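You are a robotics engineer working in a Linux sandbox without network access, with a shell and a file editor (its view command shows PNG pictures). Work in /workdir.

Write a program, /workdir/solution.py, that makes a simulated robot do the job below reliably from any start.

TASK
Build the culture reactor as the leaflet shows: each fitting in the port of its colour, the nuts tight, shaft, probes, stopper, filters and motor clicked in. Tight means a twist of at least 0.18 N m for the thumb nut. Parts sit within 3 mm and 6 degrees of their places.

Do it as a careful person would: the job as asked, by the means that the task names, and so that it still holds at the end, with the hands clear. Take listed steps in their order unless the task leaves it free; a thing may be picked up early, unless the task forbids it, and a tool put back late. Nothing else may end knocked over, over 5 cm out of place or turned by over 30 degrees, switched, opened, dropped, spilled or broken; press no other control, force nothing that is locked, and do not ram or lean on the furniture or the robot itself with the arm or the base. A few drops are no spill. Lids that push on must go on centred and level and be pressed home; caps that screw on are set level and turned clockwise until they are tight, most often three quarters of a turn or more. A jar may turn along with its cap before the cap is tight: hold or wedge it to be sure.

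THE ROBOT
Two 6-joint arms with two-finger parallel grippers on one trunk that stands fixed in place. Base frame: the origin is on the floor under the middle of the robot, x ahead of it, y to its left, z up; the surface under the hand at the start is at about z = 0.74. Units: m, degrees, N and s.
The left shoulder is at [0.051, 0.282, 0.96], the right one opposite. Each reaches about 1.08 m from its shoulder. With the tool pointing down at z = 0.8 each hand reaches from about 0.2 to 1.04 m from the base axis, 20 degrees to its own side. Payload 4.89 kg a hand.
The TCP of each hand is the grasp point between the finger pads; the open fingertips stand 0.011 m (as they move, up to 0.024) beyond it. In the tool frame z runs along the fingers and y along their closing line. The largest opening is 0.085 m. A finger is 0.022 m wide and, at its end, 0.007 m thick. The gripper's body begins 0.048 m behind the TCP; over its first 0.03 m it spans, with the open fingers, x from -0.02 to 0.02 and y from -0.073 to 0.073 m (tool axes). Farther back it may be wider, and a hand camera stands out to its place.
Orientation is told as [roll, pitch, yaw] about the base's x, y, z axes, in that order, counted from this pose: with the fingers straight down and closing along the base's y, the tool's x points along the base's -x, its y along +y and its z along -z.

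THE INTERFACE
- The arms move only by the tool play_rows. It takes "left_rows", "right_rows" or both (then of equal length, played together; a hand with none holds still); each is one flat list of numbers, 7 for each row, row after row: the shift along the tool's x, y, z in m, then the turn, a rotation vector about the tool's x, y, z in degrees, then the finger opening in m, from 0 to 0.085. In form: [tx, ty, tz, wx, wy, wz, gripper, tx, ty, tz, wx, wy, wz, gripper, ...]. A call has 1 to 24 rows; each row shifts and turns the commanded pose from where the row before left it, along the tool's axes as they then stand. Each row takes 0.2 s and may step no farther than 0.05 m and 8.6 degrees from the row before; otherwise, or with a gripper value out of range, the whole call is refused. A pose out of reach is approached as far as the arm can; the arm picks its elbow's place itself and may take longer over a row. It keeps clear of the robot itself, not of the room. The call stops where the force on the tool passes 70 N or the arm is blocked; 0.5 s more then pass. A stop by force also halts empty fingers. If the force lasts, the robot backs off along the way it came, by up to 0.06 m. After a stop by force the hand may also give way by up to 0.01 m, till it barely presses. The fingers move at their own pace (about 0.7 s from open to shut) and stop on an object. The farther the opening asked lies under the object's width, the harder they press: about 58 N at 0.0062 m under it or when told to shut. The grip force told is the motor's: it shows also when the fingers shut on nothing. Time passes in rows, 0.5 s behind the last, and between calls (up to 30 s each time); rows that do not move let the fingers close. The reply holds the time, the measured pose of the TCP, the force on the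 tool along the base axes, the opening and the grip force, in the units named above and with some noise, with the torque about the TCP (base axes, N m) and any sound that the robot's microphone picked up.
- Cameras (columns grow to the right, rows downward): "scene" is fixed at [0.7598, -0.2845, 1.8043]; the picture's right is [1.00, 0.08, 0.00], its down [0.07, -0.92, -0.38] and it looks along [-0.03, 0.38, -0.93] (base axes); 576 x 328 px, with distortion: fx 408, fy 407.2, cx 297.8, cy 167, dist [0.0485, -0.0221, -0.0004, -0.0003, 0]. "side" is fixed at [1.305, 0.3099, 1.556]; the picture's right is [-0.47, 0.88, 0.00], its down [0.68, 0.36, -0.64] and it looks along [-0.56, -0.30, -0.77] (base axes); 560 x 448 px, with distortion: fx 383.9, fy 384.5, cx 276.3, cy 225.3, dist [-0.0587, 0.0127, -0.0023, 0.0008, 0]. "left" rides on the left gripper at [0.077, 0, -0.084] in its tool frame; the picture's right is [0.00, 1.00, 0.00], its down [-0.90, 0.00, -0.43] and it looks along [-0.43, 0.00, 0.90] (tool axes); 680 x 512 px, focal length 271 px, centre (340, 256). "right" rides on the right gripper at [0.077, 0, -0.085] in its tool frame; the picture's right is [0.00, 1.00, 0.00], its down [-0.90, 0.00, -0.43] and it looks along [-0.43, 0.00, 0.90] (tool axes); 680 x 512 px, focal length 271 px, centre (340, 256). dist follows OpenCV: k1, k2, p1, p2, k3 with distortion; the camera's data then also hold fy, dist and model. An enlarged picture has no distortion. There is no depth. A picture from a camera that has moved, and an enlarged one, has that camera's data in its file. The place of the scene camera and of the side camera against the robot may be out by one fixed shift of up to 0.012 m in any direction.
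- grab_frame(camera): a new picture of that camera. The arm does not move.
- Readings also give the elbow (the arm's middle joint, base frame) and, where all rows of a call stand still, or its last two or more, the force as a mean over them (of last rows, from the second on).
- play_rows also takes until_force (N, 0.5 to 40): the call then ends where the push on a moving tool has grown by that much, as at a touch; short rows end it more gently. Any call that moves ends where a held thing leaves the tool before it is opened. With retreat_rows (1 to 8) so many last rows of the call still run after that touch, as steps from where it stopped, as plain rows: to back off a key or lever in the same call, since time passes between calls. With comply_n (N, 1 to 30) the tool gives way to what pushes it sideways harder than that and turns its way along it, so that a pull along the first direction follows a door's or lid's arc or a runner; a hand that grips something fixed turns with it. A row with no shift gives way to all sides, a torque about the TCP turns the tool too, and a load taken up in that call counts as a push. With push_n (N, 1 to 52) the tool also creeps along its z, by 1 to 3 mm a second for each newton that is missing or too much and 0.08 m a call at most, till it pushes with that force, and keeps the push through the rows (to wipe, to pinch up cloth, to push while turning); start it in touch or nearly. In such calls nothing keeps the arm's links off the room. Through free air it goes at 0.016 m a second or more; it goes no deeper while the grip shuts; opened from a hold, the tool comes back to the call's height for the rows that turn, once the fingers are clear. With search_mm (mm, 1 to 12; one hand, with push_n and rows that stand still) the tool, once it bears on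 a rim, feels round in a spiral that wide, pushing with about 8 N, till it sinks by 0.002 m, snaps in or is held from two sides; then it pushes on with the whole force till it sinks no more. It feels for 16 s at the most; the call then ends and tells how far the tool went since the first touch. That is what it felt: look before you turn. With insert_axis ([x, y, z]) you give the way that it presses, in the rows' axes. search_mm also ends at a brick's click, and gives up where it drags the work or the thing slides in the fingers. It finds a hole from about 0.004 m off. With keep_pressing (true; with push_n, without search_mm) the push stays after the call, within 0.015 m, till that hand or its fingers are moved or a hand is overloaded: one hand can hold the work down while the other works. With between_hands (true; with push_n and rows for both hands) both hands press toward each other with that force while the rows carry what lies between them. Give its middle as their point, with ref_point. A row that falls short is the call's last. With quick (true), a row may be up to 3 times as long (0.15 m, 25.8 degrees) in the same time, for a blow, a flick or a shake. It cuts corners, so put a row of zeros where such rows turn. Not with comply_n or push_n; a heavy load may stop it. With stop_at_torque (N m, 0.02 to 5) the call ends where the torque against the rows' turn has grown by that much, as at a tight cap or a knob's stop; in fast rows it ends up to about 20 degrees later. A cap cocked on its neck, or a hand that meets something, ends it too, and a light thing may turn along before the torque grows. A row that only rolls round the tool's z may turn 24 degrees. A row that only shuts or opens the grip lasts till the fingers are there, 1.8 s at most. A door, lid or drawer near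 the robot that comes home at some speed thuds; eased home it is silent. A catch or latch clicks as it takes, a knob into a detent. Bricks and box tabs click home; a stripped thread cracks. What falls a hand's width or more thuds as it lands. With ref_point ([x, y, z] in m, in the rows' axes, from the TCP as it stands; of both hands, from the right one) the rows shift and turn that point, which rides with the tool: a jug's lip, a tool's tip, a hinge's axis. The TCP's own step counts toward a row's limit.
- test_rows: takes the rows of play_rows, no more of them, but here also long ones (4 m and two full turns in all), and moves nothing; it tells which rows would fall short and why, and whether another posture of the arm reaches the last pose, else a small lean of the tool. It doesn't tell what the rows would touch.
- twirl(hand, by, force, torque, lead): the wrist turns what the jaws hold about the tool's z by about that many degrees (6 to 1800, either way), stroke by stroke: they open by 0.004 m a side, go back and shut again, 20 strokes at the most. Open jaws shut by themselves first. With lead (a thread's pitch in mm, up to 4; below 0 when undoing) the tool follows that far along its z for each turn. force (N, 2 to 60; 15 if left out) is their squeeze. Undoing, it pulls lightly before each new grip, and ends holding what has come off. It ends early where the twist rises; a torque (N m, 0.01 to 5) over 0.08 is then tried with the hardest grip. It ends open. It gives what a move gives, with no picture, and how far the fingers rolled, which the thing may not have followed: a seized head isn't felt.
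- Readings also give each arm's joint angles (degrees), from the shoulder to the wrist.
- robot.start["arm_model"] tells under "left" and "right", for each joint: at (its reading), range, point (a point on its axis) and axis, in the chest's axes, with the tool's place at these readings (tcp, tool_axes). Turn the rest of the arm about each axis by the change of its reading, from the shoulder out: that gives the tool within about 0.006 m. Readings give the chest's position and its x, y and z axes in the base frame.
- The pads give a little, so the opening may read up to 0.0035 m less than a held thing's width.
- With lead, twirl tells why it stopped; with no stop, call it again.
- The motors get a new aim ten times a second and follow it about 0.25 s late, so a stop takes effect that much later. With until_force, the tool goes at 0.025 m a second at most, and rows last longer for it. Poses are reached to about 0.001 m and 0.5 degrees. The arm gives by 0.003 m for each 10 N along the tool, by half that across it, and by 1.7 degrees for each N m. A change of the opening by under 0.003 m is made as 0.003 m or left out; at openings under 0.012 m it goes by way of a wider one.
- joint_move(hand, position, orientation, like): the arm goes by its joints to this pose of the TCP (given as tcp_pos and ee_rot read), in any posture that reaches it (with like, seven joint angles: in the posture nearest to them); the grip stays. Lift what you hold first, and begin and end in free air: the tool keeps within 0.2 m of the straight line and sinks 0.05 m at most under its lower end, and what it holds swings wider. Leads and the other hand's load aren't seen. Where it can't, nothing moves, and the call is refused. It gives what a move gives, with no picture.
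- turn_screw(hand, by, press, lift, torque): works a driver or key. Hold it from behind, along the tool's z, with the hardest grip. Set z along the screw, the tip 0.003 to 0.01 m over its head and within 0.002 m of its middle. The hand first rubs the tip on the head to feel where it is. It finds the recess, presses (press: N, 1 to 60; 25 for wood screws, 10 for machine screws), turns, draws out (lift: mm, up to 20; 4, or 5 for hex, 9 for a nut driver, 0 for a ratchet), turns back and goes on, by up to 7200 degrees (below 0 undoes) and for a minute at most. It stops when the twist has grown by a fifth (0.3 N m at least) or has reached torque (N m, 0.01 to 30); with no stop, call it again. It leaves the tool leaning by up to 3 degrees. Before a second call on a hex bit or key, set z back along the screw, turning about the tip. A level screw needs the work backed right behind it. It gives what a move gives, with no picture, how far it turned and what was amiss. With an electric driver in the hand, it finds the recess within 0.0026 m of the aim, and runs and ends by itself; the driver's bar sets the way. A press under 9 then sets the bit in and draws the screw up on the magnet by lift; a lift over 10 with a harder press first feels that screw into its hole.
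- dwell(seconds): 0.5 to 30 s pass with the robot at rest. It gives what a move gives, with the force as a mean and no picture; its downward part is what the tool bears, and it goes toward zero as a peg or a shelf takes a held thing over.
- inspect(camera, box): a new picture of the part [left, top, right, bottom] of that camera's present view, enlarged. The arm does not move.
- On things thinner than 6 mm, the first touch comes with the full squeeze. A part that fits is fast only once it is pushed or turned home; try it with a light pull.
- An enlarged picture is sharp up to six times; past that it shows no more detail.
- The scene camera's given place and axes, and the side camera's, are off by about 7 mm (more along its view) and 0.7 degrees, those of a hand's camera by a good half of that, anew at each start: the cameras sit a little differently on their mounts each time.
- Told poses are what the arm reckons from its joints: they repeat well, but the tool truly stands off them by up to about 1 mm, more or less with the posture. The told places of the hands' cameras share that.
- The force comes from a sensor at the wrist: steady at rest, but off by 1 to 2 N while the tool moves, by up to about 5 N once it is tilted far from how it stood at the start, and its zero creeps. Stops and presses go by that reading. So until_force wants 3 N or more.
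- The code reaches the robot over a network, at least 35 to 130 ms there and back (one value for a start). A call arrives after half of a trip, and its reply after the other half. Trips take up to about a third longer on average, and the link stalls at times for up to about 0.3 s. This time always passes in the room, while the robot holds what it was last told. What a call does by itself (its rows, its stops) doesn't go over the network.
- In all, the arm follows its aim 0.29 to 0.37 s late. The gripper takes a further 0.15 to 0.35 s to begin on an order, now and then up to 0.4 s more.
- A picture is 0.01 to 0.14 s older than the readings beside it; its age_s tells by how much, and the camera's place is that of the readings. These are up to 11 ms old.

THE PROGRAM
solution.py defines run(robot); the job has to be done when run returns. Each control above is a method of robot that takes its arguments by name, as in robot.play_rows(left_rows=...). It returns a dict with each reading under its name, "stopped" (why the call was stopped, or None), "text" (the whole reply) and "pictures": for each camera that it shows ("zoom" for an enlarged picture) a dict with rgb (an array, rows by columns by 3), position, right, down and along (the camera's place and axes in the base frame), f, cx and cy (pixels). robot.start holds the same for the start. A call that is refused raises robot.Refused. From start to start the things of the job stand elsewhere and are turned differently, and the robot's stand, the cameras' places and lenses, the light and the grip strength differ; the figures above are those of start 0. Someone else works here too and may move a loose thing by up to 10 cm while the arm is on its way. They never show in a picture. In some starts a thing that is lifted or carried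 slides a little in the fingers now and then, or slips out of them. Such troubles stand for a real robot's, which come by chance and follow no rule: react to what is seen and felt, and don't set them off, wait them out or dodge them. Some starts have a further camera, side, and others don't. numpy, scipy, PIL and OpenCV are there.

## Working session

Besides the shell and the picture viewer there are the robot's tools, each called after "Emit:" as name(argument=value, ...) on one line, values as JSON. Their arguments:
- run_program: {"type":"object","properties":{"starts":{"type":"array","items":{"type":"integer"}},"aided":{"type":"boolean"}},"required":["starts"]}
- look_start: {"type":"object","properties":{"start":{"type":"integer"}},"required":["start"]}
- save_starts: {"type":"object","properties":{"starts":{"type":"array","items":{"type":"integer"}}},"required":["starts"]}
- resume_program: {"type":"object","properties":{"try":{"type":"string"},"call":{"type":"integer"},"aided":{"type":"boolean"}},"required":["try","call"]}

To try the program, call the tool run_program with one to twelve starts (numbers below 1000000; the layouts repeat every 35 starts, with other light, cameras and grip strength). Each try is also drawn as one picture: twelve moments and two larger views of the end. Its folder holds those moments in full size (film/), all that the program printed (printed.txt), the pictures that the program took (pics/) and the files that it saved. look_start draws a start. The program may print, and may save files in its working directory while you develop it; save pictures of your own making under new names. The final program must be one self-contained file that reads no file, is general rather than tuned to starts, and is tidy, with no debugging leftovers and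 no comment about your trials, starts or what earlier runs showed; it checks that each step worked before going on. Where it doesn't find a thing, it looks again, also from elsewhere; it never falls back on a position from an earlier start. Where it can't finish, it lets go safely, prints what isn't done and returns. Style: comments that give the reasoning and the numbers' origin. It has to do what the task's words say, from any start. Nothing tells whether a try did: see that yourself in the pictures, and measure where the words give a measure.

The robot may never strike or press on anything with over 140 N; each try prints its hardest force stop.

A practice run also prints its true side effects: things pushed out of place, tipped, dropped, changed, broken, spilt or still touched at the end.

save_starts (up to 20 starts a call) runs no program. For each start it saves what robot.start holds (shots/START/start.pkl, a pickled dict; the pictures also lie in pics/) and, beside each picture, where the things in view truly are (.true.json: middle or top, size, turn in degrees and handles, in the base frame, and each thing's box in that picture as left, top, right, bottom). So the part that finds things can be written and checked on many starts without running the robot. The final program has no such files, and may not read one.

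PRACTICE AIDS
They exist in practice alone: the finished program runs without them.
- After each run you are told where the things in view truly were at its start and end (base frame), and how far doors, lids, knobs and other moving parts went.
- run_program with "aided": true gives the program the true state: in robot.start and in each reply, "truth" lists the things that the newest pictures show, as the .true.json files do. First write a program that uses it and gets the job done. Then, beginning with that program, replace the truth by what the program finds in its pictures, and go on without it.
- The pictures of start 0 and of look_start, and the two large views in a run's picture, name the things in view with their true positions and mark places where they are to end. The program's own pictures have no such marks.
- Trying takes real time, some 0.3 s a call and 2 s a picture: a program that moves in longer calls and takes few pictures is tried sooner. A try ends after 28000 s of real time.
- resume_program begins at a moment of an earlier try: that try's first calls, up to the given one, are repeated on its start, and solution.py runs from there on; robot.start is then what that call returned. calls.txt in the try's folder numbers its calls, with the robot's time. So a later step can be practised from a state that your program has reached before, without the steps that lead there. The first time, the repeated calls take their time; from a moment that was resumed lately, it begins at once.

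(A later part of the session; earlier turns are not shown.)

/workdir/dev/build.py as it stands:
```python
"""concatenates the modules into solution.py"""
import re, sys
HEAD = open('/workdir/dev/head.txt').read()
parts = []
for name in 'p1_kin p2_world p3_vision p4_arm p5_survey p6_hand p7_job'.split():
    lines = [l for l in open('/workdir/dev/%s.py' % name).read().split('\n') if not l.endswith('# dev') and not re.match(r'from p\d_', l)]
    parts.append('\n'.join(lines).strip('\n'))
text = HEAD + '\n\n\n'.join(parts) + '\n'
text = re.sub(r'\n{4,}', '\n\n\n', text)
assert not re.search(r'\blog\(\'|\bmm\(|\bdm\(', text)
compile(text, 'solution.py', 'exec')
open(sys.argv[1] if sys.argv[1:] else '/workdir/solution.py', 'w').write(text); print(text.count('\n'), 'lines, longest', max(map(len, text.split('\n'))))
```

Emit:
run_program(starts=[34,31,1,4,13,23,24,21], aided=true)

```text
start 34: the program ran to its end; ended at 1557 s after 925 calls; force stops 0; side effects: none; picture: runs/026_start34/film.png
truly, at the start (base frame, m): reactor base middle [0.816, 0.159, 0.806], turned 53.0 degrees; steel impeller middle [0.683, 0.39, 0.75], turned -8.0 degrees; spacer sleeve middle [0.567, 0.185, 0.75], turned 95.0 degrees; plastic impeller middle [0.746, 0.323, 0.75], turned 94.0 degrees; drive coupling middle [0.503, -0.114, 0.749], turned 26.0 degrees; head plate middle [0.977, 0.35, 0.752], turned -177.0 degrees; air pipe middle [0.699, 0.015, 0.804], turned -135.0 degrees; vent condenser middle [0.698, 0.081, 0.787], turned -135.0 degrees; stirrer shaft middle [0.667, -0.018, 0.804], turned -135.0 degrees; thumb nut middle [0.669, 0.251, 0.749], turned -103.0 degrees; thumb nut middle [0.813, 0.493, 0.749], turned 117.0 degrees; thumb nut middle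 [0.981, 0.57, 0.749], turned 95.0 degrees; acidity probe middle [0.665, 0.049, 0.799], turned -135.0 degrees; oxygen probe middle [0.732, 0.047, 0.799], turned -135.0 degrees; temperature probe middle [0.633, 0.016, 0.794], turned -135.0 degrees; blanking stopper middle [0.675, -0.115, 0.749], turned -28.0 degrees
truly, at the end (base frame, m): reactor base middle [0.816, 0.159, 0.806], turned 53.0 degrees; steel impeller middle [0.816, 0.159, 0.795], turned -40.0 degrees; spacer sleeve middle [0.816, 0.159, 0.814], turned 87.0 degrees; plastic impeller middle [0.816, 0.162, 0.834], turned 83.0 degrees; drive coupling middle [0.816, 0.159, 0.883], turned 59.0 degrees; head plate middle [0.805, 0.167, 0.862], turned 53.0 degrees; air pipe middle [0.794, 0.13, 0.848], turned -75.0 degrees; vent condenser middle [0.83, 0.126, 0.866], turned -88.0 degrees; stirrer shaft middle [0.816, 0.159, 0.828], turned -116.0 degrees; thumb nut middle [0.757, 0.204, 0.865], turned -165.0 degrees; thumb nut middle [0.813, 0.085, 0.865], turned 48.0 degrees; thumb nut middle [0.886, 0.182, 0.865], turned 27.0 degrees; acidity probe middle [0.837, 0.188, 0.848], turned 17.0 degrees; oxygen probe middle [0.802, 0.192, 0.848], turned -47.0 degrees; temperature probe middle [0.78, 0.164, 0.853], turned -37.0 degrees; blanking stopper middle [0.851, 0.155, 0.866], turned 69.0 degrees
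spacer sleeve, attempt 1: the spacer sleeve is not where it was
acidity probe, attempt 1: the acidity probe slipped out of the fingers
acidity probe, attempt 2: the acidity probe slipped out of the fingers

start 31: the program ran to its end; ended at 451 s after 241 calls; force stops 0; side effects: none; picture: runs/026_start31/film.png
truly, at the start (base frame, m): reactor base middle [0.89, 0.051, 0.806], turned -154.0 degrees; steel impeller middle [0.798, 0.235, 0.75], turned 40.0 degrees; spacer sleeve middle [0.719, 0.113, 0.75], turned 65.0 degrees; plastic impeller middle [0.917, 0.323, 0.75], turned -21.0 degrees; drive coupling middle [0.628, 0.195, 0.749], turned -25.0 degrees; head plate middle [1.113, 0.234, 0.752], turned -139.0 degrees; air pipe middle [0.806, -0.157, 0.804], turned -132.0 degrees; vent condenser middle [0.802, -0.091, 0.787], turned -132.0 degrees; stirrer shaft middle [0.775, -0.191, 0.804], turned -132.0 degrees; thumb nut middle [0.962, 0.363, 0.749], turned 26.0 degrees; thumb nut middle [0.8, 0.307, 0.749], turned -151.0 degrees; thumb nut middle [1.071, 0.094, 0.749], turned 89.0 degrees; acidity probe middle [0.771, -0.124, 0.799], turned -132.0 degrees; oxygen probe middle [0.837, -0.123, 0.799], turned -132.0 degrees; temperature probe middle [0.74, -0.158, 0.794], turned -132.0 degrees; blanking stopper middle [0.628, -0.143, 0.749], turned 89.0 degrees
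truly, at the end (base frame, m): reactor base middle [0.819, 0.158, 0.806], turned -150.0 degrees; steel impeller middle [0.542, -0.004, 0.75], turned 11.0 degrees; spacer sleeve middle [0.719, 0.113, 0.75], turned 65.0 degrees; plastic impeller middle [0.917, 0.323, 0.75], turned -21.0 degrees; drive coupling middle [0.628, 0.195, 0.749], turned -25.0 degrees; head plate middle [1.113, 0.234, 0.752], turned -139.0 degrees; air pipe middle [0.806, -0.157, 0.804], turned -133.0 degrees; vent condenser middle [0.802, -0.091, 0.787], turned -133.0 degrees; stirrer shaft middle [0.819, 0.158, 0.807], turned -80.0 degrees; thumb nut middle [0.962, 0.363, 0.749], turned 26.0 degrees; thumb nut middle [0.8, 0.307, 0.749], turned -151.0 degrees; thumb nut middle [1.071, 0.094, 0.749], turned 89.0 degrees; acidity probe middle [0.771, -0.124, 0.799], turned -133.0 degrees; oxygen probe middle [0.837, -0.123, 0.799], turned -133.0 degrees; temperature probe middle [0.74, -0.158, 0.794], turned -133.0 degrees; blanking stopper middle [0.628, -0.143, 0.749], turned 89.0 degrees
stirrer shaft, attempt 1: the stirrer shaft did not go in
stirrer shaft, attempt 2: the stirrer shaft did not go in
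stirrer shaft, attempt 3: the stirrer shaft did not go in
stirrer shaft, attempt 4: the top of the stirrer shaft was not felt
stirrer shaft, attempt 5: there is no way to bring the stirrer shaft to its place
stirrer shaft, attempt 6: there is no way to bring the stirrer shaft to its place
stirrer shaft, attempt 7: there is no way to bring the stirrer shaft to its place
stirrer shaft, attempt 8: there is no way to bring the stirrer shaft to its place

start 1: the program crashed; ended at 2747 s after 1375 calls; force stops 0; side effects: bio vent on the floor; picture: runs/026_start1/film.png
truly, at the start (base frame, m): reactor base middle [0.922, 0.058, 0.806], turned -131.0 degrees; steel impeller middle [0.805, 0.38, 0.75], turned 133.0 degrees; spacer sleeve middle [0.728, 0.228, 0.75], turned -129.0 degrees; plastic impeller middle [0.608, 0.029, 0.75], turned -80.0 degrees; drive coupling middle [0.629, 0.215, 0.749], turned -161.0 degrees; head plate middle [1.063, 0.184, 0.752], turned 130.0 degrees; air pipe middle [0.797, -0.076, 0.804], turned -138.0 degrees; vent condenser middle [0.8, -0.01, 0.787], turned -138.0 degrees; stirrer shaft middle [0.763, -0.106, 0.804], turned -138.0 degrees; thumb nut middle [0.886, 0.293, 0.749], turned 102.0 degrees; thumb nut middle [0.848, 0.26, 0.749], turned -50.0 degrees; thumb nut middle [0.629, 0.12, 0.749], turned -70.0 degrees; acidity probe middle [0.765, -0.04, 0.799], turned -138.0 degrees; oxygen probe middle [0.832, -0.046, 0.799], turned -138.0 degrees; temperature probe middle [0.731, -0.071, 0.794], turned -138.0 degrees; blanking stopper middle [0.537, -0.181, 0.749], turned -97.0 degrees
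truly, at the end (base frame, m): reactor base middle [0.815, 0.148, 0.806], turned -131.0 degrees; steel impeller middle [0.815, 0.148, 0.795], turned 114.0 degrees; spacer sleeve middle [0.816, 0.148, 0.814], turned -129.0 degrees; plastic impeller middle [0.817, 0.145, 0.834], turned -71.0 degrees; drive coupling middle [0.815, 0.148, 0.883], turned -163.0 degrees; head plate middle [0.826, 0.14, 0.862], turned -131.0 degrees; air pipe middle [0.839, 0.176, 0.848], turned 67.0 degrees; vent condenser middle [0.649, 0.643, 0.009], turned 47.0 degrees; stirrer shaft middle [0.815, 0.148, 0.828], turned -39.0 degrees; thumb nut middle [0.744, 0.13, 0.865], turned 58.0 degrees; thumb nut middle [0.823, 0.222, 0.865], turned 5.0 degrees; thumb nut middle [0.871, 0.1, 0.865], turned -105.0 degrees; acidity probe middle [0.792, 0.121, 0.848], turned -85.0 degrees; oxygen probe middle [0.828, 0.115, 0.848], turned -89.0 degrees; temperature probe middle [0.851, 0.142, 0.853], turned -1.0 degrees; blanking stopper middle [0.781, 0.155, 0.866], turned -149.0 degrees
stirrer shaft, attempt 1: the thumb nut slipped out of the fingers
stirrer shaft, attempt 2: the motor slipped out of the fingers
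stirrer shaft, attempt 3: the stirrer shaft slipped out of the fingers
head plate, attempt 1: the head plate is not where it was
acidity probe, attempt 1: the acidity probe slipped out of the fingers
vent condenser, attempt 1: the vent condenser slipped out of the fingers
vent condenser, attempt 2: there is no way to bring the vent condenser to its place
vent condenser, attempt 3: there is no way to bring the vent condenser to its place
vent condenser, attempt 4: there is no way to bring the vent condenser to its place
vent condenser, attempt 5: there is no way to bring the vent condenser to its place
vent condenser, attempt 6: there is no way to bring the vent condenser to its place
vent condenser, attempt 7: there is no way to bring the vent condenser to its place
vent condenser, attempt 8: there is no way to bring the vent condenser to its place
air pipe, attempt 1: the air pipe slipped out of the fingers
filter, attempt 1: there is no way to bring the filter to its place
Timeout (2:13:20)!
Thread 0x00007f552672c780 (most recent call first):
  <invalid frame>

start 4: the program ran to its end; ended at 1276 s after 716 calls; force stops 0; side effects: none; picture: runs/026_start4/film.png
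truly, at the start (base frame, m): reactor base middle [0.888, 0.058, 0.806], turned 133.0 degrees; steel impeller middle [0.615, 0.091, 0.75], turned 9.0 degrees; spacer sleeve middle [0.939, 0.242, 0.75], turned 25.0 degrees; plastic impeller middle [0.967, -0.075, 0.75], turned 180.0 degrees; drive coupling middle [0.972, -0.195, 0.749], turned -47.0 degrees; head plate middle [1.107, 0.273, 0.752], turned 28.0 degrees; air pipe middle [0.768, -0.163, 0.804], turned -136.0 degrees; vent condenser middle [0.768, -0.096, 0.787], turned -136.0 degrees; stirrer shaft middle [0.735, -0.194, 0.804], turned -136.0 degrees; thumb nut middle [0.69, 0.086, 0.749], turned 126.0 degrees; thumb nut middle [0.782, 0.197, 0.749], turned -55.0 degrees; thumb nut middle [0.7, 0.206, 0.749], turned 140.0 degrees; acidity probe middle [0.735, -0.128, 0.799], turned -136.0 degrees; oxygen probe middle [0.801, -0.131, 0.799], turned -136.0 degrees; temperature probe middle [0.701, -0.16, 0.794], turned -136.0 degrees; blanking stopper middle [0.515, 0.051, 0.749], turned -146.0 degrees
truly, at the end (base frame, m): reactor base middle [0.81, 0.124, 0.806], turned 130.0 degrees; steel impeller middle [0.811, 0.124, 0.795], turned 13.0 degrees; spacer sleeve middle [0.81, 0.125, 0.814], turned 19.0 degrees; plastic impeller middle [0.476, -0.032, 0.75], turned 59.0 degrees; drive coupling middle [0.972, -0.195, 0.749], turned -47.0 degrees; head plate middle [1.107, 0.273, 0.752], turned 28.0 degrees; air pipe middle [0.768, -0.163, 0.804], turned -136.0 degrees; vent condenser middle [0.768, -0.096, 0.787], turned -136.0 degrees; stirrer shaft middle [0.81, 0.124, 0.828], turned -111.0 degrees; thumb nut middle [0.69, 0.086, 0.749], turned 126.0 degrees; thumb nut middle [0.84, 0.343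, 0.749], turned -44.0 degrees; thumb nut middle [0.7, 0.206, 0.749], turned 140.0 degrees; acidity probe middle [0.735, -0.128, 0.799], turned -136.0 degrees; oxygen probe middle [0.801, -0.131, 0.799], turned -136.0 degrees; temperature probe middle [0.701, -0.16, 0.794], turned -136.0 degrees; blanking stopper middle [0.515, 0.051, 0.749], turned -146.0 degrees
plastic impeller, attempt 1: the plastic impeller slipped out of the fingers
plastic impeller, attempt 2: the fingers did not close on the plastic impeller as they should
plastic impeller, attempt 3: the plastic impeller is not where it was
plastic impeller, attempt 4: the plastic impeller is not where it was
plastic impeller, attempt 5: the fingers did not close on the plastic impeller as they should
plastic impeller, attempt 6: the fingers did not close on the plastic impeller as they should
plastic impeller, attempt 7: the fingers did not close on the plastic impeller as they should
plastic impeller, attempt 8: the fingers did not close on the plastic impeller as they should

start 13: the program ran to its end; ended at 726 s after 292 calls; force stops 0; side effects: none; picture: runs/026_start13/film.png
truly, at the start (base frame, m): reactor base middle [0.792, 0.122, 0.806], turned 134.0 degrees; steel impeller middle [0.786, 0.326, 0.75], turned -59.0 degrees; spacer sleeve middle [0.75, 0.402, 0.75], turned 158.0 degrees; plastic impeller middle [0.652, 0.198, 0.75], turned -109.0 degrees; drive coupling middle [0.579, 0.137, 0.749], turned 61.0 degrees; head plate middle [1.081, 0.325, 0.752], turned 50.0 degrees; air pipe middle [0.74, -0.095, 0.804], turned -133.0 degrees; vent condenser middle [0.736, -0.029, 0.787], turned -133.0 degrees; stirrer shaft middle [0.708, -0.129, 0.804], turned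 -133.0 degrees; thumb nut middle [0.945, 0.365, 0.749], turned 131.0 degrees; thumb nut middle [0.859, 0.33, 0.749], turned 131.0 degrees; thumb nut middle [1.004, 0.416, 0.749], turned -74.0 degrees; acidity probe middle [0.704, -0.062, 0.799], turned -133.0 degrees; oxygen probe middle [0.771, -0.061, 0.799], turned -133.0 degrees; temperature probe middle [0.673, -0.096, 0.794], turned -133.0 degrees; blanking stopper middle [0.96, 0.104, 0.749], turned 29.0 degrees
truly, at the end (base frame, m): reactor base middle [0.792, 0.122, 0.806], turned 134.0 degrees; steel impeller middle [0.786, 0.326, 0.75], turned -59.0 degrees; spacer sleeve middle [0.75, 0.402, 0.75], turned 158.0 degrees; plastic impeller middle [0.652, 0.198, 0.75], turned -109.0 degrees; drive coupling middle [0.579, 0.137, 0.749], turned 61.0 degrees; head plate middle [1.081, 0.325, 0.752], turned 50.0 degrees; air pipe middle [0.74, -0.095, 0.804], turned -131.0 degrees; vent condenser middle [0.736, -0.029, 0.787], turned -132.0 degrees; stirrer shaft middle [0.767, -0.047, 0.785], turned -64.0 degrees; thumb nut middle [0.945, 0.365, 0.749], turned 131.0 degrees; thumb nut middle [0.859, 0.33, 0.749], turned 131.0 degrees; thumb nut middle [1.004, 0.416, 0.749], turned -74.0 degrees; acidity probe middle [0.704, -0.062, 0.799], turned -133.0 degrees; oxygen probe middle [0.771, -0.061, 0.799], turned -133.0 degrees; temperature probe middle [0.673, -0.096, 0.794], turned -133.0 degrees; blanking stopper middle [0.96, 0.104, 0.749], turned 29.0 degrees
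stirrer shaft, attempt 1: the stirrer shaft slipped out of the fingers
stirrer shaft, attempt 2: the stirrer shaft is not where it was
stirrer shaft, attempt 3: there is no way to bring the stirrer shaft to its place
stirrer shaft, attempt 4: there is no way to bring the stirrer shaft to its place
stirrer shaft, attempt 5: there is no way to bring the stirrer shaft to its place
stirrer shaft, attempt 6: there is no way to bring the stirrer shaft to its place
stirrer shaft, attempt 7: there is no way to bring the stirrer shaft to its place
stirrer shaft, attempt 8: there is no way to bring the stirrer shaft to its place

start 23: the program ran to its end; ended at 323 s after 165 calls; force stops 0; side effects: none; picture: runs/026_start23/film.png
truly, at the start (base frame, m): reactor base middle [0.826, 0.112, 0.806], turned -131.0 degrees; steel impeller middle [0.912, -0.026, 0.75], turned -175.0 degrees; spacer sleeve middle [0.53, -0.044, 0.75], turned -54.0 degrees; plastic impeller middle [0.804, 0.436, 0.75], turned 12.0 degrees; drive coupling middle [0.538, -0.195, 0.749], turned -120.0 degrees; head plate middle [1.034, 0.273, 0.752], turned -127.0 degrees; air pipe middle [0.707, -0.083, 0.804], turned -135.0 degrees; vent condenser middle [0.706, -0.016, 0.787], turned -135.0 degrees; stirrer shaft middle [0.675, -0.115, 0.804], turned -135.0 degrees; thumb nut middle [0.947, 0.355, 0.749], turned 77.0 degrees; thumb nut middle [0.848, 0.287, 0.749], turned 133.0 degrees; thumb nut middle [0.756, 0.232, 0.749], turned -100.0 degrees; acidity probe middle [0.673, -0.049, 0.799], turned -135.0 degrees; oxygen probe middle [0.74, -0.05, 0.799], turned -135.0 degrees; temperature probe middle [0.641, -0.082, 0.794], turned -135.0 degrees; blanking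 stopper middle [0.696, 0.203, 0.749], turned -39.0 degrees
truly, at the end (base frame, m): reactor base middle [0.801, 0.103, 0.806], turned -130.0 degrees; steel impeller middle [0.912, -0.026, 0.75], turned -175.0 degrees; spacer sleeve middle [0.53, -0.044, 0.75], turned -54.0 degrees; plastic impeller middle [0.804, 0.436, 0.75], turned 12.0 degrees; drive coupling middle [0.538, -0.195, 0.749], turned -120.0 degrees; head plate middle [1.034, 0.273, 0.752], turned -127.0 degrees; air pipe middle [0.708, -0.083, 0.804], turned -136.0 degrees; vent condenser middle [0.706, -0.016, 0.787], turned -135.0 degrees; stirrer shaft middle [0.727, -0.037, 0.785], turned -35.0 degrees; thumb nut middle [0.947, 0.355, 0.749], turned 77.0 degrees; thumb nut middle [0.848, 0.287, 0.749], turned 133.0 degrees; thumb nut middle [0.756, 0.232, 0.749], turned -100.0 degrees; acidity probe middle [0.673, -0.049, 0.799], turned -135.0 degrees; oxygen probe middle [0.74, -0.05, 0.799], turned -135.0 degrees; temperature probe middle [0.641, -0.082, 0.794], turned -135.0 degrees; blanking stopper middle [0.696, 0.203, 0.749], turned -39.0 degrees
stirrer shaft, attempt 1: the stirrer shaft slipped out of the fingers
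stirrer shaft, attempt 2: there is no way to bring the stirrer shaft to its place
stirrer shaft, attempt 3: there is no way to bring the stirrer shaft to its place
stirrer shaft, attempt 4: there is no way to bring the stirrer shaft to its place
stirrer shaft, attempt 5: there is no way to bring the stirrer shaft to its place
stirrer shaft, attempt 6: there is no way to bring the stirrer shaft to its place
stirrer shaft, attempt 7: there is no way to bring the stirrer shaft to its place
stirrer shaft, attempt 8: there is no way to bring the stirrer shaft to its place

start 24: the program ran to its end; ended at 2028 s after 1172 calls; force stops 0; side effects: none; picture: runs/026_start24/film.png
truly, at the start (base frame, m): reactor base middle [0.719, -0.004, 0.806], turned -178.0 degrees; steel impeller middle [0.766, 0.183, 0.75], turned 88.0 degrees; spacer sleeve middle [0.613, 0.204, 0.75], turned 168.0 degrees; plastic impeller middle [0.755, 0.247, 0.75], turned -133.0 degrees; drive coupling middle [0.448, 0.046, 0.749], turned -44.0 degrees; head plate middle [0.978, -0.014, 0.752], turned 72.0 degrees; air pipe middle [0.529, -0.111, 0.804], turned 169.0 degrees; vent condenser middle [0.583, -0.073, 0.787], turned 169.0 degrees; stirrer shaft middle [0.484, -0.102, 0.804], turned 169.0 degrees; thumb nut middle [0.569, 0.242, 0.749], turned 101.0 degrees; thumb nut middle [0.666, 0.241, 0.749], turned -141.0 degrees; thumb nut middle [0.864, 0.158, 0.749], turned 28.0 degrees; acidity probe middle [0.538, -0.064, 0.799], turned 169.0 degrees; oxygen probe middle [0.574, -0.12, 0.799], turned 169.0 degrees; temperature probe middle [0.493, -0.055, 0.794], turned 169.0 degrees; blanking stopper middle [0.411, -0.059, 0.749], turned 131.0 degrees
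truly, at the end (base frame, m): reactor base middle [0.719, -0.004, 0.806], turned -178.0 degrees; steel impeller middle [0.719, -0.004, 0.795], turned 80.0 degrees; spacer sleeve middle [0.719, -0.004, 0.814], turned 161.0 degrees; plastic impeller middle [0.716, -0.006, 0.834], turned -139.0 degrees; drive coupling middle [0.719, -0.004, 0.883], turned -63.0 degrees; head plate middle [0.719, -0.018, 0.862], turned -178.0 degrees; air pipe middle [0.755, -0.004, 0.848], turned -148.0 degrees; vent condenser middle [0.736, 0.027, 0.866], turned 52.0 degrees; stirrer shaft middle [0.719, -0.004, 0.828], turned 171.0 degrees; thumb nut middle [0.721, -0.078, 0.865], turned 36.0 degrees; thumb nut middle [0.778, 0.04, 0.865], turned 170.0 degrees; thumb nut middle [0.657, 0.036, 0.865], turned -44.0 degrees; acidity probe middle [0.682, -0.006, 0.848], turned 105.0 degrees; oxygen probe middle [0.701, -0.036, 0.848], turned -106.0 degrees; temperature probe middle [0.737, -0.035, 0.853], turned 162.0 degrees; blanking stopper middle [0.7, 0.026, 0.866], turned -141.0 degrees
thumb nut, attempt 1: the thumb nut slipped out of the fingers
blanking stopper, attempt 1: the blanking stopper slipped out of the fingers
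acidity probe, attempt 1: the acidity probe slipped out of the fingers
motor, attempt 1: the motor slipped out of the fingers

start 21: the program ran to its end; ended at 2183 s after 1303 calls; force stops 0; side effects: none; picture: runs/026_start21/film.png
truly, at the start (base frame, m): reactor base middle [0.89, 0.155, 0.806], turned -141.0 degrees; steel impeller middle [0.852, 0.323, 0.75], turned -75.0 degrees; spacer sleeve middle [0.916, 0.496, 0.75], turned 43.0 degrees; plastic impeller middle [0.971, 0.414, 0.75], turned 54.0 degrees; drive coupling middle [0.668, 0.205, 0.749], turned -25.0 degrees; head plate middle [1.094, 0.346, 0.752], turned 38.0 degrees; air pipe middle [0.802, -0.016, 0.804], turned -134.0 degrees; vent condenser middle [0.8, 0.051, 0.787], turned -134.0 degrees; stirrer shaft middle [0.77, -0.049, 0.804], turned -134.0 degrees; thumb nut middle [0.84, 0.437, 0.749], turned 55.0 degrees; thumb nut middle [0.764, 0.223, 0.749], turned 170.0 degrees; thumb nut middle [0.99, 0.258, 0.749], turned -155.0 degrees; acidity probe middle [0.768, 0.018, 0.799], turned -134.0 degrees; oxygen probe middle [0.835, 0.017, 0.799], turned -134.0 degrees; temperature probe middle [0.736, -0.015, 0.794], turned -134.0 degrees; blanking stopper middle [0.879, -0.125, 0.749], turned -147.0 degrees
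truly, at the end (base frame, m): reactor base middle [0.83, 0.201, 0.806], turned -141.0 degrees; steel impeller middle [0.831, 0.201, 0.795], turned 162.0 degrees; spacer sleeve middle [0.83, 0.201, 0.814], turned 14.0 degrees; plastic impeller middle [0.833, 0.203, 0.834], turned 39.0 degrees; drive coupling middle [0.83, 0.201, 0.883], turned -25.0 degrees; head plate middle [0.838, 0.19, 0.862], turned -142.0 degrees; air pipe middle [0.859, 0.223, 0.848], turned -82.0 degrees; vent condenser middle [0.825, 0.236, 0.866], turned -93.0 degrees; stirrer shaft middle [0.83, 0.201, 0.828], turned -110.0 degrees; thumb nut middle [0.851, 0.272, 0.865], turned 13.0 degrees; thumb nut middle [0.877, 0.143, 0.865], turned 134.0 degrees; thumb nut middle [0.757, 0.196, 0.865], turned 173.0 degrees; acidity probe middle [0.802, 0.178, 0.848], turned -6.0 degrees; oxygen probe middle [0.836, 0.165, 0.848], turned -142.0 degrees; temperature probe middle [0.864, 0.187, 0.853], turned -80.0 degrees; blanking stopper middle [0.797, 0.214, 0.866], turned 36.0 degrees
stirrer shaft, attempt 1: the steel impeller slipped out of the fingers
head plate, attempt 1: the head plate slipped out of the fingers
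thumb nut, attempt 1: the thumb nut slipped out of the fingers
blanking stopper, attempt 1: the fingers did not close on the blanking stopper as they should
blanking stopper, attempt 2: the blanking stopper slipped out of the fingers
acidity probe, attempt 1: the acidity probe slipped out of the fingers
motor, attempt 1: the motor slipped out of the fingers
```

```bash
cd /workdir/dev; for d in /workdir/log/026*; do echo "--- $(basename $d): $(grep '== stage' $d/log.txt | tail -1 | cut -c1-50) | $(tail -1 $d/log.txt | cut -c1-60) | induced $(grep -c INDUCED $d/log.txt)"; grep -E "TROUBLE|FAILED|Error|DONE" $d/log.txt | grep -v "slipped out" | cut -c1-130 | head -8; done
```

```text
--- 026_start1: 1230/2305s == stage 16 filter cpu 1108 | 1375/2747s     risen [-0.4, 0.1, -0.1] [0.0, 0.0, 0.0] | induced 6
456/770s TROUBLE the head plate is not where it was
1091/1987s TROUBLE there is no way to bring the vent condenser to its place
1091/1987s TROUBLE there is no way to bring the vent condenser to its place
1108/2061s TROUBLE there is no way to bring the vent condenser to its place
1108/2061s TROUBLE there is no way to bring the vent condenser to its place
1108/2061s TROUBLE there is no way to bring the vent condenser to its place
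1108/2061s TROUBLE there is no way to bring the vent condenser to its place
1108/2061s TROUBLE there is no way to bring the vent condenser to its place
--- 026_start13: 46/61s == stage 1 stirrer shaft cpu 64 | 292/726s end cpu 772 mem 483 | induced 1
215/532s TROUBLE the stirrer shaft is not where it was
275/645s TROUBLE there is no way to bring the stirrer shaft to its place
292/726s TROUBLE there is no way to bring the stirrer shaft to its place
292/726s TROUBLE there is no way to bring the stirrer shaft to its place
292/726s TROUBLE there is no way to bring the stirrer shaft to its place
292/726s TROUBLE there is no way to bring the stirrer shaft to its place
292/726s TROUBLE there is no way to bring the stirrer shaft to its place
292/726s FAILED the stirrer shaft could not be fitted
--- 026_start21: 1159/1957s == stage 18 motor cpu 250 | 1303/2183s end cpu 270 mem 480 | induced 4
662/1155s TROUBLE the fingers did not close on the blanking stopper as they should
1303/2183s DONE
--- 026_start23: 46/63s == stage 1 stirrer shaft cpu 71 | 165/323s end cpu 160 mem 507 | induced 1
148/269s TROUBLE there is no way to bring the stirrer shaft to its place
148/269s TROUBLE there is no way to bring the stirrer shaft to its place
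165/323s TROUBLE there is no way to bring the stirrer shaft to its place
165/323s TROUBLE there is no way to bring the stirrer shaft to its place
165/323s TROUBLE there is no way to bring the stirrer shaft to its place
165/323s TROUBLE there is no way to bring the stirrer shaft to its place
165/323s TROUBLE there is no way to bring the stirrer shaft to its place
165/323s FAILED the stirrer shaft could not be fitted
--- 026_start24: 1020/1761s == stage 18 motor cpu 198 | 1172/2028s end cpu 242 mem 470 | induced 4
1172/2028s DONE
--- 026_start31: 46/63s == stage 1 stirrer shaft cpu 61 | 241/451s end cpu 187 mem 472 | induced 0
118/233s TROUBLE the stirrer shaft did not go in
129/261s TROUBLE the stirrer shaft did not go in
145/298s TROUBLE the stirrer shaft did not go in
180/356s TROUBLE the top of the stirrer shaft was not felt
241/451s TROUBLE there is no way to bring the stirrer shaft to its place
241/451s TROUBLE there is no way to bring the stirrer shaft to its place
241/451s TROUBLE there is no way to bring the stirrer shaft to its place
241/451s TROUBLE there is no way to bring the stirrer shaft to its place
--- 026_start34: 874/1468s == stage 18 motor cpu 136 | 925/1557s end cpu 144 mem 475 | induced 1
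120/202s TROUBLE the spacer sleeve is not where it was
925/1557s DONE
--- 026_start4: 173/275s == stage 4 plastic impeller cpu 75 | 716/1276s end cpu 332 mem 479 | induced 1
266/450s TROUBLE the fingers did not close on the plastic impeller as they should
333/560s TROUBLE the plastic impeller is not where it was
404/679s TROUBLE the plastic impeller is not where it was
483/838s TROUBLE the fingers did not close on the plastic impeller as they should
549/958s TROUBLE the fingers did not close on the plastic impeller as they should
642/1159s TROUBLE the fingers did not close on the plastic impeller as they should
716/1276s TROUBLE the fingers did not close on the plastic impeller as they should
716/1276s FAILED the plastic impeller could not be fitted
```

```bash
cd /workdir/dev; wc -l p*.py devrun.py dv.py build.py head.txt; ls /workdir/log | tail -20; cat rep.sh
```

```text
   178 p1_kin.py
   459 p2_world.py
   208 p3_vision.py
   190 p4_arm.py
   337 p5_survey.py
   473 p6_hand.py
   396 p7_job.py
    92 devrun.py
    28 dv.py
    12 build.py
     7 head.txt
  2380 total
022_start24
022_start25
022_start6
023_start18
023_start27
023_start28
023_start29
023_start30
023_start32
024_start18
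024_start33
025_start18
026_start1
026_start13
026_start21
026_start23
026_start24
026_start31
026_start34
026_start4
#!/bin/bash
# short report of the tries with this number
for d in /workdir/log/$1*; do echo "--- $(basename $d): $(grep '== stage' $d/log.txt | tail -1 | cut -c1-50) | $(tail -1 $d/log.txt)"; grep -E "TROUBLE|SEARCH|LOST|put down|Error|DONE|heard: [^s]|^p4_arm" $d/log.txt | cut -c1-${2:-150}; done
```

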